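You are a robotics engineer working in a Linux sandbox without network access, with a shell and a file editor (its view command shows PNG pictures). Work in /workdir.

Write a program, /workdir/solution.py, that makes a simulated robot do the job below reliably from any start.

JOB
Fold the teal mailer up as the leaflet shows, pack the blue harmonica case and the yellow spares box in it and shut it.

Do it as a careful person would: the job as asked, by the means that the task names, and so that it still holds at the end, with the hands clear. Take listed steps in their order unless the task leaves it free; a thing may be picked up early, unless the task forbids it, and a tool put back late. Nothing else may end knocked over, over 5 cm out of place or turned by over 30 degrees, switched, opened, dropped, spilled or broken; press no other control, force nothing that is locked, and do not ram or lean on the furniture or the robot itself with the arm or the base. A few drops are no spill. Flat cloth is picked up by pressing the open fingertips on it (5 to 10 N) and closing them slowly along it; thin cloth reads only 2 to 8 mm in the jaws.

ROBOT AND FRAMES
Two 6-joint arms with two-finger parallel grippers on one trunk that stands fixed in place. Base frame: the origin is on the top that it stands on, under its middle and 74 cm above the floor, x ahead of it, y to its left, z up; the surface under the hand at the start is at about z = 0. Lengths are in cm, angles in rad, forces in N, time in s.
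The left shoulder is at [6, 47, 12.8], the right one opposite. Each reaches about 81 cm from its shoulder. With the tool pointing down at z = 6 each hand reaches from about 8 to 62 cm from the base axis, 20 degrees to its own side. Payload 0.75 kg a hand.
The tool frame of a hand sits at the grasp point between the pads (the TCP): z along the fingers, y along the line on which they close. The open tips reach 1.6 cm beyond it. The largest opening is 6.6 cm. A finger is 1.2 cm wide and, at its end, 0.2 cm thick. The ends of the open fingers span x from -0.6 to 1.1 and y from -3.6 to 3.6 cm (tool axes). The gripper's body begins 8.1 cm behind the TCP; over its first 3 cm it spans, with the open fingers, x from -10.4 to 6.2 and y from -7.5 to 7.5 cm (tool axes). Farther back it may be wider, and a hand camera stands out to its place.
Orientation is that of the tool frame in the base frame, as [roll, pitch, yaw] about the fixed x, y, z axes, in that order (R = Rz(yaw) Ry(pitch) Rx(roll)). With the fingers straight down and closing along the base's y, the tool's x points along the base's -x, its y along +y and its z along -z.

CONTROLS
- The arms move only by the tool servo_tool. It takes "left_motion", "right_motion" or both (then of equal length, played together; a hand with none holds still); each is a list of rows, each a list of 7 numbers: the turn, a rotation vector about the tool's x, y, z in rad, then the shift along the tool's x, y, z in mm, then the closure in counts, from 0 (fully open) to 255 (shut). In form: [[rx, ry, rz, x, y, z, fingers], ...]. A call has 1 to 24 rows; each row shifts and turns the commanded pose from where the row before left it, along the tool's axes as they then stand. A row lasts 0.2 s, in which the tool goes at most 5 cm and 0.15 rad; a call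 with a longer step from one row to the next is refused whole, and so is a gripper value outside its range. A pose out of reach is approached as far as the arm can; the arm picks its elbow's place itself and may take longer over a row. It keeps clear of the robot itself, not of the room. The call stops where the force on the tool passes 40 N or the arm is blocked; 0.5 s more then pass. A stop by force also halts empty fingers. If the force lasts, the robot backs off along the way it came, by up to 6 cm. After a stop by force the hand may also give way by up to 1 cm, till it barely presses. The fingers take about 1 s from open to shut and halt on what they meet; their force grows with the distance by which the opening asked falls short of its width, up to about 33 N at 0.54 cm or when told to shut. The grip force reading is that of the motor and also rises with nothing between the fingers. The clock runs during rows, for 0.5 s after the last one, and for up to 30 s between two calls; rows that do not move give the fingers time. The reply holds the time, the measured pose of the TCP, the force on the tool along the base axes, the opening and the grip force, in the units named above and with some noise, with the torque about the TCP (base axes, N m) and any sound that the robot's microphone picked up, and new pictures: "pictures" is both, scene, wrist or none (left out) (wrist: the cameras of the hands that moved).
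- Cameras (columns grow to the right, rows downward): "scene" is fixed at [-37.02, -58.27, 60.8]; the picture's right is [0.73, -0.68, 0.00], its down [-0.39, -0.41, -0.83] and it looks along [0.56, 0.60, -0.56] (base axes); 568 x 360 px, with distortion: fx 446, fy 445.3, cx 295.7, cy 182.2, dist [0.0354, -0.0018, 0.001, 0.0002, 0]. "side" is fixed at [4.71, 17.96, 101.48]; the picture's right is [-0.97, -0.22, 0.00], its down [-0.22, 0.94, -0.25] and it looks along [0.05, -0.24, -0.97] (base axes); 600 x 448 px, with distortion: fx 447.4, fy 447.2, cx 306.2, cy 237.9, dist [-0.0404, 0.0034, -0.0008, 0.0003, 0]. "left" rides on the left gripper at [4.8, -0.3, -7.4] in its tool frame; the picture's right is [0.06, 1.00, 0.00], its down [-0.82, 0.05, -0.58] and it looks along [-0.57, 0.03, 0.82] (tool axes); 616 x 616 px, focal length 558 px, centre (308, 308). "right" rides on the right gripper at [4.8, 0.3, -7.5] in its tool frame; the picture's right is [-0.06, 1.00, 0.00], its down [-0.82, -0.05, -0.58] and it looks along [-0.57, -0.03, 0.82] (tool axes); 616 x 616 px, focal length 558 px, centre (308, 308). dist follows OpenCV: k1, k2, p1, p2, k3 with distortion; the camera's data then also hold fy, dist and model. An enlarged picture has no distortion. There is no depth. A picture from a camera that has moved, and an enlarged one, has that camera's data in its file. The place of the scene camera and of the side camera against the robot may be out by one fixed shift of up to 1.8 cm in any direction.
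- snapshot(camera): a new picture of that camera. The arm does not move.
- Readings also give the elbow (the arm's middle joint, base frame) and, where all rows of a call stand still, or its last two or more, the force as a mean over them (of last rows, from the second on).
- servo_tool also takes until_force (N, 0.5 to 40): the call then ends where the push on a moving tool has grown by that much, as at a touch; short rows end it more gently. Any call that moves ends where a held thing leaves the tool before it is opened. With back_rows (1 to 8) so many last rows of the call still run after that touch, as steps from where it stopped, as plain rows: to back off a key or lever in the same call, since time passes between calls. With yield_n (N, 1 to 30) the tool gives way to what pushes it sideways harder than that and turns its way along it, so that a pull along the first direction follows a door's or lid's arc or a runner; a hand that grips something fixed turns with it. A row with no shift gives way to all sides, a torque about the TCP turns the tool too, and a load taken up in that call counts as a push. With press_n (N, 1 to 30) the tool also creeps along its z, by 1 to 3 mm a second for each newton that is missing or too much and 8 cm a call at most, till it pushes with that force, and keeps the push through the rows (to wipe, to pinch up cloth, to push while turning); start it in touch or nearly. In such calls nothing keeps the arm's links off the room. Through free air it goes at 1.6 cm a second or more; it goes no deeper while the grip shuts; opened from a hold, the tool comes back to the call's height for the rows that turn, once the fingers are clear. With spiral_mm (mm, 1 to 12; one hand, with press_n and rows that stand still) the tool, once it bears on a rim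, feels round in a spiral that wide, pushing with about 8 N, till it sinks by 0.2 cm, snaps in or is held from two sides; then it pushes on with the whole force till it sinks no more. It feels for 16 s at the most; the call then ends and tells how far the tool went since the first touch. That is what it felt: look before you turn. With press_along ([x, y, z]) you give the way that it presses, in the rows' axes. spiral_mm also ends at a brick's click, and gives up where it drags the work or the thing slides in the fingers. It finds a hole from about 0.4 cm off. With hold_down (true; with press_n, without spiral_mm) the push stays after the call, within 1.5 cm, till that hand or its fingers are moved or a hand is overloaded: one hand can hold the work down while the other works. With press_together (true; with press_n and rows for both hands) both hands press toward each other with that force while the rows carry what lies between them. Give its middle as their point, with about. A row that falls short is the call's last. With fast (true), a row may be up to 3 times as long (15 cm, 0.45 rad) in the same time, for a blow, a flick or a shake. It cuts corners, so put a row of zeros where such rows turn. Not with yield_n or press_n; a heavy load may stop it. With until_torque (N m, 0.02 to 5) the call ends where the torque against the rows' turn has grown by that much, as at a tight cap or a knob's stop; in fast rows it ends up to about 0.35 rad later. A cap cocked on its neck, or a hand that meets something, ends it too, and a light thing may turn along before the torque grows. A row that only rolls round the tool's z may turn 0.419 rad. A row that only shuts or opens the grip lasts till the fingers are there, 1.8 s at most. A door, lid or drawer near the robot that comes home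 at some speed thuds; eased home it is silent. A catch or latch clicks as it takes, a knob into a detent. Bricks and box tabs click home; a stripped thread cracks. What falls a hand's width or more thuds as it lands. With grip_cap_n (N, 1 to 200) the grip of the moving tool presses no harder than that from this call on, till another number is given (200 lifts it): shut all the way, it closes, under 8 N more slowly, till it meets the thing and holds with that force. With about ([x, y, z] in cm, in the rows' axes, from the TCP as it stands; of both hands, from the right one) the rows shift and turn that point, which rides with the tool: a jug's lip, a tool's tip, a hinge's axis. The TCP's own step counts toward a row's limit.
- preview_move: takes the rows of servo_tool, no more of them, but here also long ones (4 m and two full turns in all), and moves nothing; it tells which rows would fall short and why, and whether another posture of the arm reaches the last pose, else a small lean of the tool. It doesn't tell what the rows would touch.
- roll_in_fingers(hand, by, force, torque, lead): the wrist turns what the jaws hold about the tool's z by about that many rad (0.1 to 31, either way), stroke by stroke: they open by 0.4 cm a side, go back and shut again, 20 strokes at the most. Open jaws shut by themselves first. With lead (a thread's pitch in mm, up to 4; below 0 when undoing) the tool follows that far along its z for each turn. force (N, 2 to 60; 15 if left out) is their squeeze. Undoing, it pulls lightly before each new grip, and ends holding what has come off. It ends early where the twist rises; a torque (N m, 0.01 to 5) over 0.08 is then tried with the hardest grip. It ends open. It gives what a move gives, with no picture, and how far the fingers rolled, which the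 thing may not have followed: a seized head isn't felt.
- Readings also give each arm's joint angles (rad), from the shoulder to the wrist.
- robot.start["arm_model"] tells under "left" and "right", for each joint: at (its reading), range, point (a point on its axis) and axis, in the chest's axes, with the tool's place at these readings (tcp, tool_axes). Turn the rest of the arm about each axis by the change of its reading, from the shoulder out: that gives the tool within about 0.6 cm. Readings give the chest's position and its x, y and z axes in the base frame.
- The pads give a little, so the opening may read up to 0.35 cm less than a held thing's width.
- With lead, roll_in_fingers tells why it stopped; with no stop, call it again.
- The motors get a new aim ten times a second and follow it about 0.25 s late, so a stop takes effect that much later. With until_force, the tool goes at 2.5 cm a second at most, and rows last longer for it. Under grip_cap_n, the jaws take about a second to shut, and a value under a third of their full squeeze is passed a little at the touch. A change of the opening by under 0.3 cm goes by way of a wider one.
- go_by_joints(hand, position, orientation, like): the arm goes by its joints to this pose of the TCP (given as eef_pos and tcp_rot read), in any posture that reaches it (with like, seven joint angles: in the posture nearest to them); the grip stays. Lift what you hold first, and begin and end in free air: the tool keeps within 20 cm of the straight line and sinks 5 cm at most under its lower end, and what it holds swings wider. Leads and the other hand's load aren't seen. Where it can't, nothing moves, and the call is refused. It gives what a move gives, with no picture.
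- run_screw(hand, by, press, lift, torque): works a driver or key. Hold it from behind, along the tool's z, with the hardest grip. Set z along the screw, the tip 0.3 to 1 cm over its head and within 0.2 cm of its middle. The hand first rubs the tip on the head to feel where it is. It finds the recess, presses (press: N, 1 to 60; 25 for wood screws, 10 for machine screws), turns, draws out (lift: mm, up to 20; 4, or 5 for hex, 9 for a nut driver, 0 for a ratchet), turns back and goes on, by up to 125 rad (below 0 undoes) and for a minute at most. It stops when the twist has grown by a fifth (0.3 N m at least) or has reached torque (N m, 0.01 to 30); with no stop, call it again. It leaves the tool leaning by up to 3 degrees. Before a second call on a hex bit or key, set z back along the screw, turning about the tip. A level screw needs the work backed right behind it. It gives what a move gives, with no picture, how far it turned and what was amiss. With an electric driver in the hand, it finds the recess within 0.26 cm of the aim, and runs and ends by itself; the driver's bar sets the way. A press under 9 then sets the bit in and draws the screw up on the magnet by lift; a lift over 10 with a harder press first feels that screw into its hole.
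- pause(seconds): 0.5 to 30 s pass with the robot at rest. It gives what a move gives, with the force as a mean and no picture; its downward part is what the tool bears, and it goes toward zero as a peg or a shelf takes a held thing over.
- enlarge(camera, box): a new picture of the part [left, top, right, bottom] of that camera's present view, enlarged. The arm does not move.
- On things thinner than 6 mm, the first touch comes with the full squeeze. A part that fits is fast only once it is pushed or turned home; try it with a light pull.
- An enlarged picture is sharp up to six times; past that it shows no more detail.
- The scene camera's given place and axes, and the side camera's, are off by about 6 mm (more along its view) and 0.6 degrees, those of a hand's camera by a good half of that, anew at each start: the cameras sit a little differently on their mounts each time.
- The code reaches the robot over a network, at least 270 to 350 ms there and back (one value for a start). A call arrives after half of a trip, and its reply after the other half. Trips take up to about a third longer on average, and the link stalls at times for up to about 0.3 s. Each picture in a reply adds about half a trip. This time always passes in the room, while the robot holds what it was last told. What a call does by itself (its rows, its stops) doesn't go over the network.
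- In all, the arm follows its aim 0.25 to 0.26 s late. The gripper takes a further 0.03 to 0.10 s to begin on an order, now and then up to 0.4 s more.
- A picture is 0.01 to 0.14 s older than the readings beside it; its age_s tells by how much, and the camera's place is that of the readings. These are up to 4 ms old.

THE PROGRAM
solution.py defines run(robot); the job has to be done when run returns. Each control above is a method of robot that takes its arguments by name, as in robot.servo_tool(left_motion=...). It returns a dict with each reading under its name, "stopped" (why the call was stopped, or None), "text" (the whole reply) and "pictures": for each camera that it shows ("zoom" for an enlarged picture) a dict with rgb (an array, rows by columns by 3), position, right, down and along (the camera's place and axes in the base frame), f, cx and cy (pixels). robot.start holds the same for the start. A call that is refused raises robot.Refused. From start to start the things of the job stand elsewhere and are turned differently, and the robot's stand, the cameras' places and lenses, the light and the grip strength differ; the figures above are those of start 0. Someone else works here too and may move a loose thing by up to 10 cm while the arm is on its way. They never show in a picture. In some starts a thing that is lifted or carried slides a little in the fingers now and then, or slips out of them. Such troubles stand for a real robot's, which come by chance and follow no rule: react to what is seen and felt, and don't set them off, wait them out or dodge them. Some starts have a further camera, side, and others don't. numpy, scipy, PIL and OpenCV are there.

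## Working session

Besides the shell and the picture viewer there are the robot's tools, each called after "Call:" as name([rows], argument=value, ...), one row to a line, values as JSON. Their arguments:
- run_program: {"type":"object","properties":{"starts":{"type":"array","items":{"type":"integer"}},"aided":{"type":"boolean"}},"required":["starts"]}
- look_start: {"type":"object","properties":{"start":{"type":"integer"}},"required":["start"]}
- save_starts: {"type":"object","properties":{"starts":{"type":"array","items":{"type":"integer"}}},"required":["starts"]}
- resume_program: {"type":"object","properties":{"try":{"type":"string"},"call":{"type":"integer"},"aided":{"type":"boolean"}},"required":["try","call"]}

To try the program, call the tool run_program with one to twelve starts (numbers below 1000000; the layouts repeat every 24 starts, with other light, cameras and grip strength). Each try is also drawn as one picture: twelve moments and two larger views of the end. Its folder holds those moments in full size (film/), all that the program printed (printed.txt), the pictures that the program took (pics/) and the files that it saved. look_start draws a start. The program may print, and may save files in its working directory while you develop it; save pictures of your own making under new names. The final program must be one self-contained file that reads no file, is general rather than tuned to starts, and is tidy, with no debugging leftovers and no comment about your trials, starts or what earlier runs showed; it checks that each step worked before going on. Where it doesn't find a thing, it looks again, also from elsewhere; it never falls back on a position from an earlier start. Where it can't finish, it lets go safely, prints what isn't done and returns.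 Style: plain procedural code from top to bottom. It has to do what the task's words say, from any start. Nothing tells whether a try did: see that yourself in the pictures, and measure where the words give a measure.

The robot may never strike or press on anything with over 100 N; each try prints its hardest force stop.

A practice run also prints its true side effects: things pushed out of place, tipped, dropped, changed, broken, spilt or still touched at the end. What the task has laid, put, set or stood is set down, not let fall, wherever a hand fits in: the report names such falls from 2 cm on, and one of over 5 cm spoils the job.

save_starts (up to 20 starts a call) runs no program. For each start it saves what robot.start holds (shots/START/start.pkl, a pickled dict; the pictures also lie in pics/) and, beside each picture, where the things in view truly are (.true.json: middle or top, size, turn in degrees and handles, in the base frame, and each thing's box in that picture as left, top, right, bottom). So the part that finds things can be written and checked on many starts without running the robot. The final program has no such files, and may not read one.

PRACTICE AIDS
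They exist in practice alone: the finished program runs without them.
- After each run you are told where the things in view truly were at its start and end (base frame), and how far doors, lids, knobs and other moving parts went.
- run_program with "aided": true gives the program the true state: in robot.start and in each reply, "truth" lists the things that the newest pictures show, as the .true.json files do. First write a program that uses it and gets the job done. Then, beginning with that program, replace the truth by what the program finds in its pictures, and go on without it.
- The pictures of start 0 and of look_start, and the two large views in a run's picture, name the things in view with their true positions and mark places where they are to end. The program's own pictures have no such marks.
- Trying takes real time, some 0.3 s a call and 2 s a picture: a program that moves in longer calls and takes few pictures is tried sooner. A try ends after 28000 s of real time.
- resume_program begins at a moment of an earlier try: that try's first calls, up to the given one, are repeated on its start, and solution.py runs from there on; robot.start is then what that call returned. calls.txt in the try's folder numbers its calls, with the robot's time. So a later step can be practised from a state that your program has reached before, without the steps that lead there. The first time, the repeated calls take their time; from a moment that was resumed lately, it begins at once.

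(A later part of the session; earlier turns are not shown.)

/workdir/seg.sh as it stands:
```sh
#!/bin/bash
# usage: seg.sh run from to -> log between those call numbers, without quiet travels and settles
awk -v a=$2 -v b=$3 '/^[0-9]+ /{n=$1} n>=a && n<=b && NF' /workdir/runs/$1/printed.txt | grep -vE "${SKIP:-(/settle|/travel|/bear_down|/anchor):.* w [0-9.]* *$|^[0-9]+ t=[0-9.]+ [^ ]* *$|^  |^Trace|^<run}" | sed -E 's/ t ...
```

```bash
cd /workdir; for r in 24 28 46; do echo "# $r"; ./seg.sh 047_start$r 150 330 | grep -E "roll_side|wall_foot" | grep -E "\| r |SEE" | head -16 | cut -c1-190; done; echo 32; ./seg.sh 047_start32 150 330 | grep -E "roll_side|wall_foot" | head -14
```

```text
# 24
SEE159 roll_side:1067 [23.1 -16.9 0.2] d 0.1 -0.2 -0.6 err 0.4 -0.0 0.2 fit 172 255 TILT(1, 0.3) B=85/85 LO=90/90
282 roll_side:1057 | r -1.4 -9.0 8.8 e -1 -16 30 F -6 -12 0 w 6.58 >> RBE:90 RFE:90 RO:90 RT:14 RI:50 
283 roll_side:1057 | r -1.3 -7.7 5.8 e 0 -3 -0 F -6 -20 6 w 6.05 >> RI:86 
284 roll_side:1059 | r -1.4 -8.8 2.5 e -1 -1 -2 F -4 -13 -0 w 4.08 >> RI:137 
285 roll_side:1060 | r -1.4 -10.0 1.6 e -1 1 3 F 3 11 8 w 0.80 >> RT:58 RI:122 
286 roll_side:1064 | r -1.4 -10.0 1.5 e -1 1 6 F 2 6 11 w 0.82 
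287 roll_side:1065 | r -1.4 -10.2 9.1 e -1 -2 -4 F -2 -1 -8 w 4.95 >> RBE:84 RFE:86 RO:55 RT:31 RI:77 
SEE213 roll_side:1067 [25.9 -3.5 -9.4] d 0.2 -0.1 0.0 err 0.4 -0.1 0.6 fit 177 230 B=84/nan RBE=90/82 RO=48/48
293 roll_side:1068 | r -2.0 -9.7 8.4 e -0 1 -1 F 1 4 6 w 0.00 >> RI:82 
294 roll_side:1070 | r -2.0 -9.5 7.7 e -0 3 1 F 3 9 24 w 0.00 >> RBE:87 RI:86 
295 roll_side:1071 | r -2.0 -9.9 9.4 e -0 -1 -1 F -0 -2 -10 w 0.00 >> RBE:82 RI:75 
297 roll_side:1057 | r -1.3 -7.4 9.1 e 0 -0 33 F -4 -5 8 w 5.90 >> RBE:143 RFE:133 RO:66 RT:44 stopped in row 24 (right hand): force 40 N
301 roll_side:1059 | r -1.3 -6.8 9.0 e 0 19 63 F 7 10 6 w 5.97 >> RBE:140 RO:70 stopped in row 6 (right hand): force 40 N
305 roll_side:1060 | r -1.3 -6.7 7.9 e 0 34 66 F 4 10 7 w 3.70 >> RBE:90 RT:27 RI:89 stopped in row 13 (right hand): force 40 N
309 roll_side:1064 | r -1.3 -6.7 7.1 e 0 33 62 F 2 7 4 w 0.00 >> RBE:102 stopped in row 15 (right hand): force 40 N
313 roll_side:1065 | r -1.4 -5.5 7.6 e -1 46 -20 F 1 1 1 w 3.58 >> RBE:89 place:25.2 -3.8 -9.0 stopped in row 4 (right hand): force 50 N
# 28
SEE160 roll_side:1067 [22.9 -17.1 0.4] d 0.0 -0.2 -0.3 err -0.2 -0.2 -0.6 fit 218 266 B=83/84 LO=91/90
284 roll_side:1057 | r -1.3 -9.0 9.2 e -0 -16 33 F -6 -13 -1 w 6.54 >> RBE:90 RFE:90 RO:90 RT:12 RI:47 
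285 roll_side:1057 | r -1.4 -7.5 5.8 e -1 -1 -0 F -7 -13 1 w 6.14 >> RT:16 RI:86 
286 roll_side:1059 | r -1.5 -8.6 2.6 e -2 1 -0 F -5 -14 0 w 4.08 >> RI:136 
287 roll_side:1060 | r -1.4 -9.8 1.8 e -1 2 5 F 1 5 1 w 0.82 >> RT:57 RI:122 
288 roll_side:1064 | r -1.4 -9.9 1.7 e -1 2 8 F 4 8 7 w 0.83 
289 roll_side:1065 | r -1.5 -10.1 9.4 e -2 -1 -1 F -0 -1 -8 w 4.98 >> RBE:82 RFE:86 RO:52 RT:30 RI:74 
SEE215 roll_side:1067 [26.0 -3.0 -10.1] d 0.2 0.1 -0.6 err -0.1 -0.1 -0.1 fit 140 172 B=83/nan RBE=90/81 RO=46/41
295 roll_side:1068 | r -2.2 -9.8 8.3 e -2 0 -2 F 1 -1 5 w 0.00 >> RI:86 
297 roll_side:1070 | r -2.1 -9.5 7.9 e -1 3 3 F -1 4 23 w 0.00 >> RBE:86 
298 roll_side:1071 | r -2.1 -9.8 9.4 e -1 -0 -1 F -0 -1 -9 w 0.00 >> RBE:82 RI:77 
300 roll_side:1057 | r -1.5 -6.9 9.1 e -2 5 33 F 4 9 4 w 5.88 >> RBE:140 RFE:96 RO:65 RT:36 RI:80 stopped in row 24 (right hand): force 40 N
304 roll_side:1059 | r -1.5 -6.3 8.8 e -2 23 61 F 5 10 5 w 5.92 >> RBE:140 stopped in row 7 (right hand): force 40 N
308 roll_side:1060 | r -1.7 -6.2 7.8 e -4 39 65 F 4 10 8 w 3.45 >> RBE:93 RT:26 RI:90 stopped in row 16 (right hand): force 40 N
312 roll_side:1064 | r -1.8 -6.2 7.2 e -5 39 63 F 3 10 8 w 0.03 >> RBE:113 RO:70 stopped in row 17 (right hand): force 43 N
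316 roll_side:1065 | r -2.0 -4.8 7.7 e -7 53 -18 F -1 -3 -0 w 4.91 >> RBE:104 place:25.6 -3.6 -8.0 stopped in row 4 (right hand): force 44 N
# 46
SEE163 roll_side:1067 [23.1 -16.9 -0.5] d 0.1 -0.2 -0.9 err -0.2 -0.0 0.5 fit 188 245 B=88/86 LO=89/90 RBE=-6/-16
289 roll_side:1057 | r -1.3 -8.9 8.8 e 0 -15 30 F -5 -13 2 w 6.58 >> RBE:90 RFE:90 RO:90 RT:13 RI:48 
290 roll_side:1057 | r -1.1 -7.6 6.0 e 2 -2 2 F -8 -22 12 w 6.06 >> RT:18 RI:80 
291 roll_side:1059 | r -1.2 -8.6 2.7 e 1 1 -0 F -5 -12 1 w 4.09 >> RT:13 RI:134 
292 roll_side:1060 | r -1.2 -10.0 1.5 e 1 1 2 F 4 12 4 w 0.81 >> RT:57 RI:122 
293 roll_side:1064 | r -1.2 -10.0 1.4 e 1 1 5 F 5 8 6 w 0.81 
294 roll_side:1065 | r -1.3 -10.1 9.2 e 0 -0 -3 F 1 1 -8 w 4.96 >> RBE:85 RFE:86 RO:51 RT:30 RI:74 
SEE217 roll_side:1067 [26.0 -3.4 -9.1] d 0.2 0.0 -0.0 err -0.2 0.1 0.9 fit 152 228 B=87/nan RO=49/50
300 roll_side:1068 | r -2.2 -9.8 8.5 e -2 -0 -0 F -1 1 6 w 0.00 >> RI:79 
301 roll_side:1070 | r -2.0 -9.8 7.5 e -0 0 -1 F -2 0 17 w 0.00 >> RI:86 
302 roll_side:1071 | r -2.0 -9.9 9.4 e -0 -1 -1 F -0 1 -10 w 0.00 >> RI:73 
304 roll_side:1057 | r -1.3 -7.3 9.1 e 0 1 33 F 4 10 4 w 6.35 >> RBE:129 RO:65 RT:40 stopped in row 24 (right hand): force 40 N
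308 roll_side:1059 | r -1.2 -6.6 8.8 e 1 20 61 F 5 9 1 w 5.97 >> RBE:124 RO:69 RI:79 stopped in row 8 (right hand): force 40 N
312 roll_side:1060 | r -1.3 -6.7 7.7 e 0 34 64 F 4 8 7 w 3.83 >> RBE:89 RT:26 RI:90 stopped in row 15 (right hand): force 40 N
316 roll_side:1064 | r -1.2 -6.7 7.2 e 1 33 63 F 1 4 2 w 0.00 >> RBE:94 stopped in row 16 (right hand): force 40 N
320 roll_side:1065 | r -1.3 -5.7 7.6 e -0 44 -19 F -2 -3 -1 w 3.13 >> RBE:89 place:25.8 -4.0 -8.0 stopped in row 3 (right hand): force 43 N
32
249 roll_side:1057 | l -1.3 8.9 8.9 e 0 15 31 F -5 19 1 w 6.58 >> B:82 LBE:90 LFE:90 LO:90 
250 roll_side:1057 | l -1.1 7.5 6.2 e 2 1 4 F -4 19 1 w 6.03 >> LT:56 LI:40 
251 roll_side:1059 | l -1.2 8.6 2.7 e 1 -1 -0 F -7 29 -2 w 4.08 >> LT:70 LI:82 
252 roll_side:1060 | l -1.3 9.8 1.1 e 0 -2 -2 F 7 -30 2 w 0.81 >> LI:112 
253 roll_side:1064 | l -1.3 9.7 1.1 e -0 -3 1 F 6 -27 3 w 0.81 
254 roll_side:1065 | l -1.4 10.1 8.7 e -1 0 -8 F -7 26 -6 w 4.96 >> LBE:83 LO:60 LT:41 LI:68 
SEE191 roll_side:1067 [23.0 -16.8 -0.3] d 0.1 -0.1 -0.6 err 0.1 -0.1 -0.3 fit 184 232 TILT(1, 0.2) B=80/82 LBE=90/80 LO=57/50
260 roll_side:1068 | l -2.1 9.7 8.4 e -1 -1 -1 F 0 -4 6 w 0.00 
264 roll_side:1070 | l -2.0 9.7 7.9 e -0 -1 3 F -4 17 11 w 0.00 >> LI:74 
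265 roll_side:1071 | l -2.0 9.7 9.6 e -0 -1 1 F -2 11 -8 w 0.00 >> LI:63 
267 roll_side:1057 | l -1.3 6.7 9.1 e 0 -7 33 F -6 20 17 w 5.88 >> B:92 LBE:145 LO:73 LT:55 LI:58 
268 roll_side:1059 | l -1.3 7.3 7.8 e 0 -14 51 F -9 27 23 w 3.96 
269 roll_side:1060 | l -1.3 7.5 8.0 e 0 -25 67 F -6 25 -5 w 4.00 >> LBE:90 LO:69 LT:48 LI:64 stopped in row 2 (left hand): force 40 N
271 roll_side:1064 | l -1.2 8.0 8.0 e 1 -21 70 F -7 31 -6 w 0.00 >> LO:64 LT:38 LI:75 stopped in row 21 (left hand): force 45 N
```

```bash
cd /workdir && wc -l src/*.py && cat src/g_hold.py
```

```text
   76 src/a_geom.py
   69 src/b_card.py
  219 src/c_arm.py
  105 src/d_way.py
  262 src/e_see.py
   68 src/f_start.py
  307 src/g_hold.py
  130 src/h_pack.py
  122 src/i_lid.py
   34 src/z_run.py
 1392 total


# ---------------------------------------------------------------- holding the card and lifting its flaps

END = {'back': 1, 'front': -1}


def pin(robot, hand, spot, R, opening):
    """Press the card onto the bench at that spot."""
    travel(robot, hand, aim_at((*spot, 1.5), R, opening))
    settle(robot, hand, within=0.4)
    move(robot, {hand: [aim_at((*spot, 0.5), R, opening, (0, 0, -force)) for force in (0, 7)]}, speed=3)
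    bear_down(robot, hand)


def slide(robot, hands, place, *folds):
    stations = np.linspace(KNOWN['place'], place, 4)[1:]
    move(robot, {hand: [carried(hand, station) for station in stations] for hand in hands}, speed=6)
    KNOWN['place'] = vec(*place)
    look(robot, *folds)


def flap_aim(flap, angle, beyond, elevation, opening, up=0.0, force=0):
    """The outer fingertip that far beyond the free edge of a flap (crease point, direction, length, tool's roll)."""
    crease, azimuth, length, roll = flap
    R = lean(azimuth, elevation, roll)
    way = vec(cosd(azimuth) * cosd(angle), sind(azimuth) * cosd(angle), sind(angle))
    return aim_at(vec(*crease, 0.05 + up) + (length + beyond) * way, R, opening, (0, 0, -force), -np.sign(R[2, 1]))


def shut(aim):
    return aim[0], aim[1], 0.0, aim[3]


def pry(robot, hand, flap):
    """Press one fingertip against the edge of a flat flap and swing it up, so that it stays a little raised."""
    travel(robot, hand, flap_aim(flap, 0, 0.7, 80, OPEN, 3))
    move(robot, {hand: [flap_aim(flap, 0, 0.7, 80, OPEN, 1)]})
    settle(robot, hand, within=0.25)
    move(robot, {hand: [flap_aim(flap, 0, 0.7, 80, OPEN, 0, 3), flap_aim(flap, 0, -0.1, 80, OPEN, 0, 2)]}, speed=3)
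    move(robot, {hand: [shut(flap_aim(flap, 0, -0.3, 80, 5, 0, 2))] * 2}, speed=1, grip_cap_n=6)
    if width(hand) < 3.8:
        move(robot, {hand: [flap_aim(flap, 0, 1, 80, OPEN, 0.5)] * 3}, speed=3, grip_cap_n=200)
        return
    move(robot, {hand: [shut(flap_aim(flap, a, a / 150 - 0.35, 80, 5)) for a in (3, 12, 24, 36, 48, 50, 50, 50)]})
    move(robot, {hand: [flap_aim(flap, 50, 0.7, 80, OPEN)] * 2}, speed=5, grip_cap_n=200)


def pick_up_flap(robot, hand, flap, pinch):
    """Pry the flap, slip a finger under it, raise it and pinch it."""
    for _ in range(4):
        pry(robot, hand, flap)
        move(robot, {hand: [flap_aim(flap, 0, 1.1, 48, OPEN, up) for up in (3, 0.45)]}, by_joints=True)
        settle(robot, hand, within=0.25)
        under = [flap_aim(flap, a, -1.1, 48, OPEN, 0.45 * (a == 0)) for a in (0, 20, 35, 48)]
        if move(robot, {hand: under + [flap_aim(flap, 48, -2.4, 50, 3.5)]}, speed=4):
            move(robot, {hand: pinch()}, speed=3)
            if width(hand) > 0.1:
                return
        look(robot)
    raise Failed('a flap does not come up from the bench')


# ---------------------------------------------------------------- front and back walls

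def square_up(robot):
    """Drag the blank by its middle to where both hands reach it, and turn it straight between them."""
    place, leans = vec(9, -17.5, 0), {'left': lean(80, 52, 0), 'right': lean(-80, 80, 0)}
    approach(robot, lambda: {'right': aim_at((7.5, 0, 3), leans['right'])})
    for _ in range(8):
        heading = KNOWN['place'][2]
        centred = place + (7.5 - 7.5 * cosd(heading), -7.5 * sind(heading) - min(abs(heading) / 10, 2), heading)
        if np.all(np.abs(KNOWN['place'] - place) < (1, 1, 4)):
            break
        if abs(heading) < 4 or np.linalg.norm(centred - KNOWN['place']) > 3:
            goal, spots = centred, {'right': (7.5, 0)}
        else:
            goal, spots = place, {'right': (9, -8.5), 'left': (9, 8.5)}
        for hand, spot in spots.items():
            pin(robot, hand, spot, leans[hand], 0)
        slide(robot, spots, goal + 0.15 * (goal - KNOWN['place']))
        move(robot, {hand: [shifted(hand), shifted(hand, (0, 0, 2))] for hand in spots}, speed=4)
    need(np.all(np.abs(KNOWN['place'] - place) < (3, 3, 12)), 'the blank does not slide')


def ear_grip(wall, ear, slant=40, opening=0.0, finger=0):
    """The left hand on the left back ear, with the back wall and the ear at those angles."""
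    R, t = panel_frames({'back': wall, 'left back ear': ear})['left back ear']
    return aim_at(t + R @ (9, 12.8, -0.25 * abs(finger)), R @ lean(90 - slant, 0, 90), opening, finger=finger)


def raise_back_wall(robot):
    """Lift the wall by its ear, carry the blank forward by it, and bend the wall far over so that it stays up."""
    travel(robot, 'left', aim_at((9, 17, 8), lean(90, 65, 90), OPEN))
    pin(robot, 'right', (9.5, -5), lean(-90, 65, 0), OPEN)
    look(robot)
    under = -np.sign(lean(90, 45, 90)[2, 1])
    pick_up_flap(robot, 'left', ((9, EAR_V), 90, 5.2, 90), lambda: [ear_grip(0, 55, 0, 3.5, under)]
                 + [ear_grip(0, 55, 40, w, under) for w in (3.5, 2.5, 1.5, 0.6)] + [ear_grip(0, 55)] * 3)
    travel(robot, 'right', aim_at((12, -19, 7), lean(-60, 60, 0), OPEN))
    move(robot, {'left': [ear_grip(a, 55 - a / 6.5) for a in range(5, 66, 5)]}, speed=4)

    KNOWN['place'] = led_to = vec(27.3, -18, 6)
    move(robot, {'left': [ear_grip(65, ear) for ear in range(45, -1, -5)], 'right': [shifted('right', (0, -2, 6))]}, speed=8)
    swung = lambda a, opening=0: ear_grip(a, np.interp(a, (65, 90, 110, 130, 150), (0, -15, -32, -45, -50)), 40, opening)
    move(robot, {'left': [swung(a) for a in range(68, 161, 4)]}, speed=5)
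    KNOWN.update({'back': 143, 'left back ear': -40, 'place': led_to + (-2.8, 0.6, -11)})
    look(robot, 'back', 'left back ear')
    need(width('left') > 0.1 and KNOWN['back'] > 120, 'the back wall slipped from the fingers')

    behind = lambda a, up: aim_at(on_panel('back', {'back': a}, (HALF_U + 5.8, -4, -0.25)) + (0, 0, up), lean(-60, 65, -30))
    travel(robot, 'right', behind(KNOWN['back'] - 2, 2))
    move(robot, {'right': [behind(157, 0)]}, speed=3)
    robot.pause(seconds=3)
    move(robot, {'right': [behind(143, 3)]}, speed=6)
    pin(robot, 'right', (1, -17.3), lean(-55, 52, 0), 0)

    lies_at = KNOWN['place']
    KNOWN['place'] = led_to + 0.36 * (lies_at - led_to)
    move(robot, {'left': [swung(a) for a in range(152, 127, -4)]}, speed=5, grip_cap_n=10)
    move(robot, {'left': [swung(a) for a in range(124, 107, -4)]}, speed=5, grip_cap_n=4)
    easing = [swung(a, w) for a, w in ((106, 0.6), (102, 1), (98, 1.5), (94, 2), (90, 3), (90, 4))]
    move(robot, {'left': easing + [drawn_back(easing[-1], 5)]}, speed=5, grip_cap_n=200)
    KNOWN.update({'back': 86, 'left back ear': -10, 'right back ear': -15, 'place': lies_at})
    look(robot, 'back', 'lid', 'left back ear', 'right back ear')
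    need(KNOWN['back'] > 70, 'the back wall does not stay up')


def front_push(angle, force=0, gap=0.0):
    """The right hand's shut tips on the outside of the front wall, just below its edge."""
    way, steep = lambda a: vec(-cosd(a), 0, sind(a)), max(angle, 70)
    point = (-HALF_U, 8, CARD / 2) + WALL * way(angle) - 1.3 * way(steep) + (0.3 + gap) * way(steep - 90)
    point[2] = max(point[2], 0.7)
    return aim_at(point, lean(205, np.interp(angle, (40, 100), (45, 54)), 60), 0, force * way(angle + 90))


def raise_front_wall(robot):
    pin(robot, 'left', (0, 13.5), lean(90, 43, 0), OPEN)
    slide(robot, HANDS, (25.5, -20, 0))
    for _ in range(6):
        if KNOWN['front'] < 15:
            pry(robot, 'right', ((-HALF_U, 8.6), 180, WALL, 90))
            KNOWN['front'] = 20
        else:
            start = int(KNOWN['front'])
            pin(robot, 'left', (1, 16), lean(90, 45, 0), OPEN)
            travel(robot, 'right', front_push(start + 7, gap=2.5))
            move(robot, {'right': [front_push(start - 8, gap=1)]}, speed=6)
            settle(robot, 'right', within=0.3)
            move(robot, {'right': [front_push(a) for a in range(start - 8, 150, 5)] + [front_push(150, 12)]}, speed=6)
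            robot.pause(seconds=6)
            move(robot, {'right': [front_push(a) for a in range(150, 84, -10)] + [front_push(80, gap=1.5)]}, speed=8)
            KNOWN.update({'front': 87, 'left front ear': -12, 'right front ear': -12})
        look(robot, 'front', 'back', 'lid')
        if KNOWN['front'] > 74:
            return
    raise Failed('the front wall does not stay up')


# ---------------------------------------------------------------- ears and side walls

# The tool's lean while it sweeps an ear in, at the ear's angles -30, 5, 40, 75, 110 and 150.
SWEEP = {'left back': [(70, 45, -40), (90, 40, -15), (95, 45, 0), (95, 50, 20), (120, 50, 10), (140, 50, -10)],
         'left front': [(85, 47, -15), (82, 42, -5), (82, 40, 15), (82, 40, 10), (85, 35, 20), (85, 32, 30)],
         'right back': [(-100, 45, 40), (-90, 35, 10), (-85, 35, 10), (-100, 35, 0), (-110, 35, -15), (-120, 35, -15)],
         'right front': [(-85, 45, 15), (-85, 40, 5), (-90, 40, -15), (-90, 40, -10), (-95, 35, -20), (-85, 32, -30)]}


def ear_push(hand, wall, angle, aside=0):
    ear = f'{hand} {wall} ear'
    R = lean(*[np.interp(angle, (-30, 5, 40, 75, 110, 150), column) for column in zip(*SWEEP[f'{hand} {wall}'])])
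    height = np.interp(angle, (35, 95), (2, 3.5))
    point = on_panel(ear, {ear: angle}, (END[wall] * (HALF_U + height), SIDE[hand] * (EAR_V + 3.9), -0.5))
    return aim_at(point + (0, SIDE[hand] * aside, aside / 4), R)


def fold_ears(robot, hand):
    """Sweep each ear of that side far in; it springs back to about square."""
    ears = {wall: f'{hand} {wall} ear' for wall in END}
    for _ in range(4):
        travel(robot, hand, watching(hand))
        look(robot, 'back', 'lid', 'front', *ears.values())
        outside = [wall for wall, ear in ears.items() if KNOWN[ear] < 68]
        if not outside:
            return
        for wall in outside:
            start = int(KNOWN[ears[wall]]) - 25
            travel(robot, hand, ear_push(hand, wall, start, 3.5))
            move(robot, {hand: [ear_push(hand, wall, a) for a in (*range(start, 150, 10), 150)]}, speed=6)
            robot.pause(seconds=3)
            move(robot, {hand: [ear_push(hand, wall, a) for a in range(140, 59, -20)]}, speed=8)
            KNOWN[ears[wall]] = 82
    raise Failed(f'the {hand} ears do not stay in')


def side_grip(hand, outer, bend, opening=0.0):
    """The hand on the inner wall's end; while it is open, its lower finger lies against the card."""
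    s, folds = SIDE[hand], {hand + ' outer': outer, hand + ' top': bend / 2, hand + ' inner': bend / 2}
    R, loose = lean(90 * s, outer + bend, 90 * s), opening > 0
    return aim_at(on_panel(hand + ' inner', folds, (-3, 23.1 * s, -0.25 * loose)), R, opening, finger=-np.sign(R[2, 1]) * loose)


def lift_side(robot, hand):
    """Bend the flat side up far enough for a finger to get behind it."""
    s = SIDE[hand]
    pick_up_flap(robot, hand, ((-3, 18.3 * s), 90 * s, 7.35, 90 * s),
                 lambda: [side_grip(hand, 0, 50, w) for w in (3.5, 2.5, 1.5, 0.6, 0, 0, 0)])
    move(robot, {hand: [side_grip(hand, a, 50 - a / 2) for a in (*range(5, 70, 5), *[70] * 10)]}, speed=6)
    tip, R, _, push = side_grip(hand, 45, 22)
    lowering = [side_grip(hand, 60, 18), side_grip(hand, 50, 20)] + [(tip, R, w, push) for w in (0, 2.5, 2.5, 2.5)]
    move(robot, {hand: lowering + [drawn_back(lowering[-1], 4)]}, speed=6)
    KNOWN.update({hand + ' outer': 38, hand + ' top': 20})
    look(robot, hand + ' outer', hand + ' top')
    need(KNOWN[hand + ' outer'] > 20, f'the {hand} side does not stay raised')


def nudge_back_wall(robot):
    """Set the back wall upright, so that its ear lies low enough for the side to roll over it."""
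    behind = lambda a: aim_at(on_panel('back', {'back': a}, (HALF_U + 11.5, 10.5, -0.45)), lean(60, 40, -50))
    for target in (92, 100, 110):
        travel(robot, 'left', behind(min(58, KNOWN['back'] - 15)))
        move(robot, {'left': [behind(75), behind(target)]}, speed=4)
        move(robot, {'left': [behind(70)]}, speed=6)
        KNOWN['back'] = 86
        look(robot, 'back', 'lid')
        if KNOWN['back'] > 82:
            return


def roll_push(hand, outer, bend, gap=0.25):
    """One fingertip on the inner wall's back as it rolls over; the other finger ends outside the outer wall."""
    s, top = SIDE[hand], min(0.6 * bend, 80)
    folds = {hand + ' outer': outer, hand + ' top': top, hand + ' inner': bend - top}
    point = on_panel(hand + ' inner', folds, (-1.3, s * np.interp(bend, (30, 100, 170), (22.9, 23.5, 24.3)), -gap))
    R = lean(90 * s, np.interp(outer + bend, (185, 235), (62, 90)), -90 * s)
    return aim_at(point, R, OPEN if bend < 90 else min(OPEN, 10.6 - s * point[1]), finger=-np.sign(s * R[1, 1]))


def wall_foot(hand, z=1.3, opening=0.0, elevation=90, force=0):
    s = SIDE[hand]
    return aim_at((-1.3, 10.05 * s, z), lean(90 * s, elevation, -90 * s), opening, (0, 0, -force))


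def pinch_wall_foot(robot, hand):
    travel(robot, hand, wall_foot(hand, 9.5, 5))
    move(robot, {hand: [wall_foot(hand, 1.5, 5)]}, speed=8)
    settle(robot, hand, within=0.25)
    move(robot, {hand: [wall_foot(hand, 1.4)] * 5})


def roll_side(robot, hand):
    """Raise the outer wall, roll the inner one over the ears, squeeze its tabs into the slots and press them home."""
    s, outer, LAST['heard'] = SIDE[hand], hand + ' outer', ''
    on_top = lambda z, force=0: aim_at((-2, 9.8 * s, z), lean(90 * s, 85, -45 * s), 0, (0, 0, -force))
    for _ in range(4):
        if KNOWN[outer] < 78:
            travel(robot, hand, roll_push(hand, min(KNOWN[outer] - 8, 40), 20, 1))
            move(robot, {hand: [roll_push(hand, a, 20) for a in range(40, 91, 10)]
                         + [roll_push(hand, 90, a) for a in range(30, 101, 10)]}, speed=5)
            move(robot, {hand: [roll_push(hand, 90, a) for a in range(110, 151, 10)]}, speed=3)
            move(robot, {hand: [roll_push(hand, 90, a) for a in range(155, 176, 5)] + [wall_foot(hand)] * 3}, speed=2)
            KNOWN.update({f'{hand} {name}': 90 for name in ('outer', 'top', 'inner', 'back ear', 'front ear')})
        else:
            pinch_wall_foot(robot, hand)
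        move(robot, {hand: [wall_foot(hand, 0.9, 0, 97), wall_foot(hand, 0.9)]}, speed=2)
        move(robot, {hand: [wall_foot(hand, z, 5) for z in (1, 1, 1, 1, 9.5)]}, speed=8)
        travel(robot, hand, on_top(9))
        look(robot, outer, 'back')
        move(robot, {hand: [on_top(8.5)]})
        settle(robot, hand, within=0.2)
        move(robot, {hand: [on_top(7.6)] + [on_top(7.6, force) for force in (4, 8, 12, 12, 12, 12)]}, speed=3)
        move(robot, {hand: [on_top(7.6), on_top(9.5)]}, speed=4)
        if 'click' in LAST['heard']:
            return
    need(KNOWN[outer] > 84, f'the tabs of the {hand} wall do not go home')


def build_left_wall(robot):
    front = lambda z, opening, out=0: aim_at((-HALF_U - out, -5.5, z), lean(-90, 70, 180), opening)
    travel(robot, 'right', front(9.5, 3.5, 0.6))
    move(robot, {'right': [front(5, 3.5, 0.4), front(4.8, 3.5)]}, speed=6)
    settle(robot, 'right', within=0.2)
    move(robot, {'right': [front(4.8, w) for w in (2.5, 1.5, 0.6, 0, 0)] + [front(4.6, 0)]})
    need(width('right') > 0.1, 'the front wall is not in the fingers')
    KNOWN['front'] = 90
    travel(robot, 'left', watching('left'))
    slide(robot, ['right'], (23, -17, 0))
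    fold_ears(robot, 'left')
    lift_side(robot, 'left')
    nudge_back_wall(robot)
    roll_side(robot, 'left')
    pinch_wall_foot(robot, 'left')
    need(0.5 < width('left') < 1.3, 'the left wall is not in the fingers')
    move(robot, {'left': [wall_foot('left', force=5)] * 2})
    move(robot, {'right': [shifted('right', opening=3.5)] * 4 + [shifted('right', (0, -2, 7), 3.5)]})


def build_right_wall(robot):
    look(robot, 'back', 'front')
    slide(robot, ['left'], (26, -3, 6))
    fold_ears(robot, 'right')
    lift_side(robot, 'right')
    slide(robot, ['left'], (26, -3, -10))
    roll_side(robot, 'right')
    park(robot, 'right')
    slide(robot, ['left'], (24.5, -3, 0), 'back', 'front')
    move(robot, {'left': [shifted('left', opening=4)] * 3 + [shifted('left', (-0.7, 0, 8.5), 4)]})
```

```bash
cd /workdir && cat src/a_geom.py src/b_card.py src/c_arm.py && cat seg.sh brief.sh mk.sh
```

```text
"""Folds the teal mailer, packs the two goods into it and shuts it.

Lengths are in cm, angles of the card and the tool in degrees, joint angles in rad.
A hand's position is that of its fingertips. The mailer's own axes are u (toward
the lid), v (to the left of that) and z, from the middle of its floor.
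"""
import re

import cv2
import numpy as np
from scipy import ndimage
from scipy.optimize import least_squares
from scipy.sparse.csgraph import dijkstra
from scipy.spatial import ConvexHull, cKDTree
from scipy.spatial.transform import Rotation

HANDS = ('left', 'right')
SIDE = {'left': 1, 'right': -1}
OTHER = {'left': 'right', 'right': 'left'}


class Failed(Exception):
    pass


def need(condition, trouble):
    if not condition:
        raise Failed(trouble)


# ---------------------------------------------------------------- geometry

def vec(*figures):
    return np.array(figures, float)


def sind(a):
    return np.sin(np.radians(a))


def cosd(a):
    return np.cos(np.radians(a))


def unit(v):
    return np.asarray(v, float) / np.linalg.norm(v)


def turn_x(a):
    c, s = np.cos(a), np.sin(a)
    return np.array([[1, 0, 0], [0, c, -s], [0, s, c]])


def turn_y(a):
    c, s = np.cos(a), np.sin(a)
    return np.array([[c, 0, s], [0, 1, 0], [-s, 0, c]])


def turn_z(a):
    c, s = np.cos(a), np.sin(a)
    return np.array([[c, -s, 0], [s, c, 0], [0, 0, 1]])


def turn(vector):
    return cv2.Rodrigues(np.array(vector, float))[0]


def turn_between(R0, R1):
    return Rotation.from_matrix(R0.T @ R1).as_rotvec()


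def lean(azimuth, elevation, roll):
    """Tool axes with the wrist in that direction from the tips; at roll 0 the camera is underneath."""
    a, e, r = np.radians([azimuth, 90 - elevation, roll])
    return turn_z(a) @ turn_y(e) @ turn_z(r) @ np.diag([1., -1, -1])


# ---------------------------------------------------------------- the card

CARD = 0.3
HALF_U, HALF_V, WALL = 5.65, 10.32, 7.3
EAR_V, LID_V, LID_U, TUCK_U = 10.0, 9.2, 12.95, 23.92


def mirrored(half):
    return half + [(u, -v) for u, v in half[::-1]]


def oblong(u0, u1, v0, v1):
    return [(u0, v0), (u1, v0), (u1, v1), (u0, v1)]


def cut_panels():
    """name: (parent, point on the crease, axis of the crease, outline), all in the flat blank."""
    panels = {
        'floor': (None, None, None, oblong(-HALF_U, HALF_U, -HALF_V, HALF_V)),
        'front': ('floor', (-HALF_U, 0), (0, 1), mirrored(
            [(-HALF_U, EAR_V), (-LID_U, EAR_V), (-LID_U, 1.1), (-12.2, 0.8), (-11.85, 0.01)])),
        'back': ('floor', (HALF_U, 0), (0, -1), oblong(HALF_U, LID_U, -EAR_V, EAR_V)),
        'lid': ('back', (LID_U, 0), (0, -1), oblong(LID_U, TUCK_U, -LID_V, LID_V)),
        'tuck': ('lid', (TUCK_U, 0), (0, -1), mirrored(
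            [(TUCK_U, 8.72), (28.2, 8.72), (29.1, 8.55), (29.85, 8.05), (30.35, 7.3), (30.52, 6.4)]))}
    ear = [(5.95, EAR_V), (5.95, 14.8), (6.35, 15.2), (11.1, 15.2), (12.5, 12.8), (12.7, EAR_V)]
    wing = [(13.2, LID_V), (13.3, 10.1), (13.65, 11.1), (14.25, 12.2), (15.1, 13.3), (16.3, 14.45),
            (17.8, 15.55), (20.95, 15.55), (23.2, LID_V)]
    for side, s in SIDE.items():
        for name, parent, v, outline in (
                ('back ear', 'back', EAR_V, ear),
                ('front ear', 'front', EAR_V, [(-u, v) for u, v in ear]),
                ('wing', 'lid', LID_V, wing),
                ('outer', 'floor', HALF_V, oblong(-5.75, 5.75, HALF_V, 17.62)),
                ('top', side + ' outer', 17.62, oblong(-5.35, 5.35, 17.62, 18.3)),
                ('inner', side + ' top', 18.3, [(-5.33, 18.3), (5.33, 18.3), (5.05, 25.4), (-5.05, 25.4)])):
            panels[f'{side} {name}'] = (parent, (0, s * v), (s, 0), [(a, s * b) for a, b in outline])
    return panels


PANELS = cut_panels()
HULLS = {name: ConvexHull(panel[3]).equations for name, panel in PANELS.items()}

# What is known so far: the mailer's place (x, y, heading), the angle of each of its creases,
# each arm's errors (six joint zeros, then its foot's shift) and each camera's (shift, then turn).
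KNOWN = {}


def box_frame(place=None):
    x, y, heading = KNOWN['place'] if place is None else place
    return turn_z(np.radians(heading)), np.array([x, y, 0.])


def panel_frames(folds):
    """For each panel the turn and shift from the flat blank's mid-plane to the mailer's axes, with those folds changed."""
    frames = {'floor': (np.eye(3), np.array([0, 0, CARD / 2]))}
    for name, (parent, point, axis, _) in list(PANELS.items())[1:]:
        R, t = frames[parent]
        point = np.array([*point, 0.])
        H = turn(np.radians(folds.get(name, KNOWN[name])) * np.array([*axis, 0.]))
        frames[name] = (R @ H, t + R @ (point - H @ point))
    return frames


def on_panel(name, folds, point):
    R, t = panel_frames(folds)[name]
    return R @ point + t


# ---------------------------------------------------------------- the arms

TIP, OPEN = 1.6, 6.6
SHOULDER = {hand: np.array([6, 47 * s, 12.8]) for hand, s in SIDE.items()}
UPPER_ARM, ELBOW_KINK, FOREARM, HAND = np.hypot(30, 6), np.arctan2(6, 30), 30.0, 21.6
LOW = np.array([-3.054, -1.815, 0.035, -3.054, -1.832, -3.054])
HIGH = np.array([3.054, 1.221, 3.106, 3.054, 2.199, 3.054])
SLACK = np.array([2.5, 17, 7, 3.5, 4, 3.5]) / 1000
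STIFFNESS = np.array([145, 200, 330, 100, 133, 30]) * 100.0
AS_READ = np.zeros(9)
ARM = {hand: {} for hand in HANDS}
LAST = {}


def forward(hand, q, error=None):
    """Fingertips, tool axes, and a point on and the axis of each joint, as they truly are at those readings."""
    error = KNOWN[hand + ' arm'] if error is None else error
    m, q, shoulder = -SIDE[hand], q + error[:6], SHOULDER[hand] + error[6:]
    base = turn_z(m * q[0])
    upper = base @ turn_y(q[1])
    elbow = shoulder + upper @ [6, 0, 30]
    fore = upper @ turn_y(q[2] - np.pi / 2)
    wrist = elbow + FOREARM * fore[:, 0]
    rolled = fore @ turn_x(m * q[3])
    bent = rolled @ turn_y(q[4])
    R = bent @ turn_x(m * q[5]) @ turn_y(np.pi / 2)
    points = [shoulder, shoulder, elbow, wrist, wrist, wrist]
    axes = [m * base[:, 2], base[:, 1], base[:, 1], m * fore[:, 0], rolled[:, 1], m * bent[:, 0]]
    return wrist + HAND * R[:, 2], R, np.array(points), np.array(axes)


def inverse(hand, tip, R, near=None, error=None):
    """The joints' readings for that pose; of the two postures of the wrist the one nearer to `near`."""
    error = KNOWN[hand + ' arm'] if error is None else error
    m, shoulder = -SIDE[hand], SHOULDER[hand] + error[6:]
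    w = tip - HAND * R[:, 2] - shoulder
    d = min(np.linalg.norm(w), UPPER_ARM + FOREARM - 0.01)
    yaw = np.arctan2(w[1], w[0])
    rise = np.arccos((UPPER_ARM ** 2 + d * d - FOREARM ** 2) / (2 * UPPER_ARM * d))
    q1 = np.arctan2(np.hypot(w[0], w[1]), w[2]) - rise - ELBOW_KINK
    q2 = np.pi - np.arccos((UPPER_ARM ** 2 + FOREARM ** 2 - d * d) / (2 * UPPER_ARM * FOREARM)) + ELBOW_KINK
    M = (turn_z(yaw) @ turn_y(q1 + q2 - np.pi / 2)).T @ R @ turn_y(-np.pi / 2)
    both = [np.array([m * yaw, q1, q2, m * np.arctan2(s * M[1, 0], -s * M[2, 0]),
                      s * np.arccos(np.clip(M[0, 0], -1, 1)), m * np.arctan2(s * M[0, 1], s * M[0, 2])]) - error[:6]
            for s in (1, -1)]
    return both[0] if near is None else min(both, key=lambda q: np.abs(q - near).sum())


def read_joints(hand):
    R = Rotation.from_euler('xyz', LAST[hand + '_tcp_rot']).as_matrix()
    return inverse(hand, LAST[hand + '_eef_pos'] + TIP * R[:, 2], R, np.delete(LAST[hand + '_joint angles'], 2), AS_READ)


def hand_pose(hand):
    return forward(hand, read_joints(hand))[:2]


def take_over(hand, opening):
    """Go on from where the arm is read to be."""
    arm, q = ARM[hand], read_joints(hand)
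    arm.update(sent=forward(hand, q, AS_READ)[:2], q=q, aim=(*hand_pose(hand), opening, np.zeros(3)),
               lag=np.zeros(6), travel=np.zeros(6), trim=np.zeros(6), adrift=True)


def command_for(hand, aim):
    """The pose to ask for: the aim, led by as much as friction, sag and the wanted push will hold the arm back."""
    arm = ARM[hand]
    tip, R, _, push = aim
    q = inverse(hand, tip, R, arm['q'])
    step = q - arm['q']
    lag = np.clip(arm['lag'] + step / 0.002, -1, 1)
    travel = np.where(np.abs(lag) < 1, 0, arm['travel'] * (lag == arm['lag']) + np.abs(step))
    trim = arm['trim'] * np.exp(-np.abs(step).max() / 0.3) * np.clip(1 - np.abs(lag - arm['lag']), 0, 1)
    _, _, points, axes = forward(hand, q)
    strain = np.sum(axes * np.cross(tip - points, push), axis=1) / STIFFNESS
    arm.update(q=q, aim=aim, lag=lag, travel=travel, trim=trim)
    return forward(hand, q + SLACK * lag + trim + arm['sag'] + strain, AS_READ)[:2]


def anchor(robot, hand):
    """Rows are steps from the robot's own commanded pose, which a stop leaves unknown: give it a known one."""
    arm, q = ARM[hand], read_joints(hand)
    tip, R = forward(hand, q + arm['sag'], AS_READ)[:2]
    try:
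        LAST.update(robot.go_by_joints(hand=hand, position=(tip - TIP * R[:, 2]).tolist(), like=np.insert(q, 2, 0).tolist(),
                                       orientation=Rotation.from_matrix(R).as_euler('xyz').tolist()))
        arm.update(sent=(tip, R), adrift=bool(LAST['stopped']))
    except robot.Refused:
        pass


def rows_for(aims):
    """The rows that take the hands to their next aims: one, or as many as the step's length needs."""
    steps, rows = {}, {}
    for hand, aim in aims.items():
        tip0, R0 = ARM[hand]['sent']
        tip1, R1 = ARM[hand]['sent'] = command_for(hand, aim)
        steps[hand] = turn_between(R0, R1), R0.T @ (tip1 - TIP * R1[:, 2] - tip0 + TIP * R0[:, 2])
    n = 1 + int(max(max(np.linalg.norm(a) / 0.148, np.linalg.norm(b) / 4.9) for a, b in steps.values()))
    for hand, (swing, shift) in steps.items():
        fingers = round(255 * (1 - aims[hand][2] / OPEN))
        rows[hand] = [[float(x) for x in (*(swing / n), *(turn(-swing * i / n) @ shift * 10 / n), fingers)]
                      for i in range(n)]
    return rows


def play(robot, tracks, **options):
    """Send each hand's aims, a row apart. False if a hand was stopped on the way."""
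    rows, source = {hand: [] for hand in tracks}, []
    for hand in tracks:
        if ARM[hand]['adrift']:
            anchor(robot, hand)
    for k, aims in enumerate(zip(*tracks.values())):
        for hand, more in rows_for(dict(zip(tracks, aims))).items():
            rows[hand] += more
        source += [k] * len(more)
    for first in range(0, len(source), 24):
        LAST.update(robot.servo_tool(**{h + '_motion': r[first:first + 24] for h, r in rows.items()}, **options))
        text, stopped = LAST['text'], LAST['stopped']
        if stopped or 'out of reach' in text:
            row = re.search(r'stopped in row (\d+)', text)
            k = source[min(first + (int(row[1]) if row else 24), len(source)) - 1]
            resting = {hand: ARM[hand]['aim'] for hand in HANDS if stopped and hand not in tracks}
            for hand, aim in {**resting, **{hand: track[k] for hand, track in tracks.items()}}.items():
                take_over(hand, aim[2])
            for hand, aim in resting.items():
                if np.any(aim[3]):
                    play(robot, {hand: [(*aim[:3], 0.7 * aim[3])] * 2})
            harmless = not stopped or any(f'({hand} hand)' in text for hand in resting) \
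                or 'left the tool' in text and not LAST.get('carrying')
            return harmless and play(robot, {hand: track[k + 1:] for hand, track in tracks.items()}, **options)
    return True


def learn_sag(hand):
    """After a free move: note how far each joint that has moved well hangs behind."""
    arm = ARM[hand]
    miss = arm['q'] - read_joints(hand)
    gain = np.where(arm['travel'] > 0.015, [.3, .6, .4, .2, .3, .2], 0)
    arm['sag'] = np.clip(arm['sag'] + gain * miss, -0.02, 0.02)


def between(hand, start, q0, goal, by_joints):
    """The poses from one aim to the next, as a function of the share gone."""
    q1 = inverse(hand, *goal[:2])
    swing = turn_between(start[1], goal[1])
    return lambda t: (start[0] + t * (goal[0] - start[0]),
                      forward(hand, q0 + t * (q1 - q0))[1] if by_joints else start[1] @ turn(t * swing),
                      goal[2], start[3] + t * (goal[3] - start[3]))


def move(robot, ways, speed=15, by_joints=False, **options):
    """Take each hand through its list of aims (tips, axes, opening, push), in step with the other hand."""
    tracks = {hand: [ARM[hand]['aim']] for hand in ways}
    for k in range(max(map(len, ways.values()))):
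        paths, rows = {}, 1
        for hand, way in ways.items():
            start, goal = tracks[hand][-1], way[min(k, len(way) - 1)]
            paths[hand] = between(hand, start, inverse(hand, *start[:2]), goal, by_joints)
            axes = [paths[hand](t)[1] for t in np.linspace(0, 1, 9)]
            swing = 8 * max(np.linalg.norm(turn_between(a, b)) for a, b in zip(axes, axes[1:]))
            rows = max(rows, np.linalg.norm(goal[0] - start[0]) / (0.2 * speed), swing / 0.115)
        rows = int(np.ceil(rows - 1e-6))
        for hand in ways:
            tracks[hand] += [paths[hand](i / rows) for i in range(1, rows + 1)]
    return play(robot, {hand: track[1:] for hand, track in tracks.items()}, **options)


def settle(robot, *hands, within=0.15):
    """Work off what the arms still miss their aims by."""
    for _ in range(3):
        off = [h for h in hands if np.linalg.norm(hand_pose(h)[0] - ARM[h]['aim'][0]) > within and LAST[h + '_ft_force'][2] < 16]
        if not off:
            return
        for hand in off:
            arm = ARM[hand]
            miss = arm['q'] - read_joints(hand)
            lag = np.where(np.abs(miss) > 0.002, np.sign(miss), arm['lag'])
            arm.update(trim=np.where(np.abs(lag - arm['lag']) < 0.5, arm['trim'] + 0.9 * miss, 0), lag=lag)
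        play(robot, {hand: [ARM[hand]['aim']] * 2 for hand in off})


def bear_down(robot, hand, reading=24):
    """Press on the bench till the force reads that much; the joints' friction takes a third of it."""
    for _ in range(5):
        tip, R, opening, push = ARM[hand]['aim']
        missing = reading - LAST[hand + '_ft_force'][2]
        if abs(missing) < 3:
            return
        play(robot, {hand: [(tip, R, opening, push - (0, 0, min(missing, 12)))] * 2})


def aim_at(point, R, opening=0.0, push=(0, 0, 0), finger=0):
    """An aim from figures in the mailer's axes; with `finger` (1 or -1) the point is that finger's tip."""
    B, origin = box_frame()
    return origin + B @ (point - R @ [0.3, finger * (opening / 2 + 0.1), 0]), B @ R, opening, B @ push


def carried(hand, place):
    """The aim that takes the mailer, as the hand now has hold of it, to that place."""
    tip, R, opening, push = ARM[hand]['aim']
    (B0, origin0), (B1, origin1) = box_frame(), box_frame(place)
    return origin1 + B1 @ B0.T @ (tip - origin0), B1 @ B0.T @ R, opening, push


def drawn_back(aim, length):
    return aim[0] - length * aim[1][:, 2], aim[1], aim[2], np.zeros(3)


def width(hand):
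    return LAST[hand + '_width']


def shifted(hand, shift=(0, 0, 0), opening=None):
    """The hand's present aim, moved along the base's axes and without any push."""
    tip, R, now, _ = ARM[hand]['aim']
    return tip + shift, R, now if opening is None else opening, np.zeros(3)

#!/bin/bash
# usage: seg.sh run from to -> log between those call numbers, without quiet travels and settles
awk -v a=$2 -v b=$3 '/^[0-9]+ /{n=$1} n>=a && n<=b && NF' /workdir/runs/$1/printed.txt | grep -vE "${SKIP:-(/settle|/travel|/bear_down|/anchor):.* w [0-9.]* *$|^[0-9]+ t=[0-9.]+ [^ ]* *$|^  |^Trace|^<run}" | sed -E 's/ t=[0-9.]+//; s/(raise|build)_(back|front|left|right)_wall\///; s/ [a-z_]+\/([a-z_]+:)/ \1/' | cut -c1-${W:-200}
#!/bin/bash
# usage: brief.sh N [pattern] -> short logs of the last N tries
for d in $(ls -d /workdir/runs/* | tail -$1); do echo "# $(basename $d)"; grep -E "${2:-SEE|CAL|FAILED|REFUSED|stop|reach|Error|lick|thud}" $d/printed.txt | sed -E 's/(raise|build)_(back|front|left|right)_wall\///' | cut -c1-${W:-170}; done
#!/bin/bash
# usage: [UNTIL=step] [NOSIDE=1] mk.sh [run_startN mark]
cd /workdir; (cat src/*.py dev/harness.py; if [ -n "$1" ]; then echo "RESUME=('$1','$2')"; else echo "RESUME=None"; fi; echo "UNTIL='$UNTIL'; NOSIDE=${NOSIDE:-0}; PEEK=${PEEK:-1}") > solution.py
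[ -n "$1" ] && grep -H "mark $2 " runs/$1/printed.txt; python3 -c "compile(open('solution.py').read(),'s','exec')"
```

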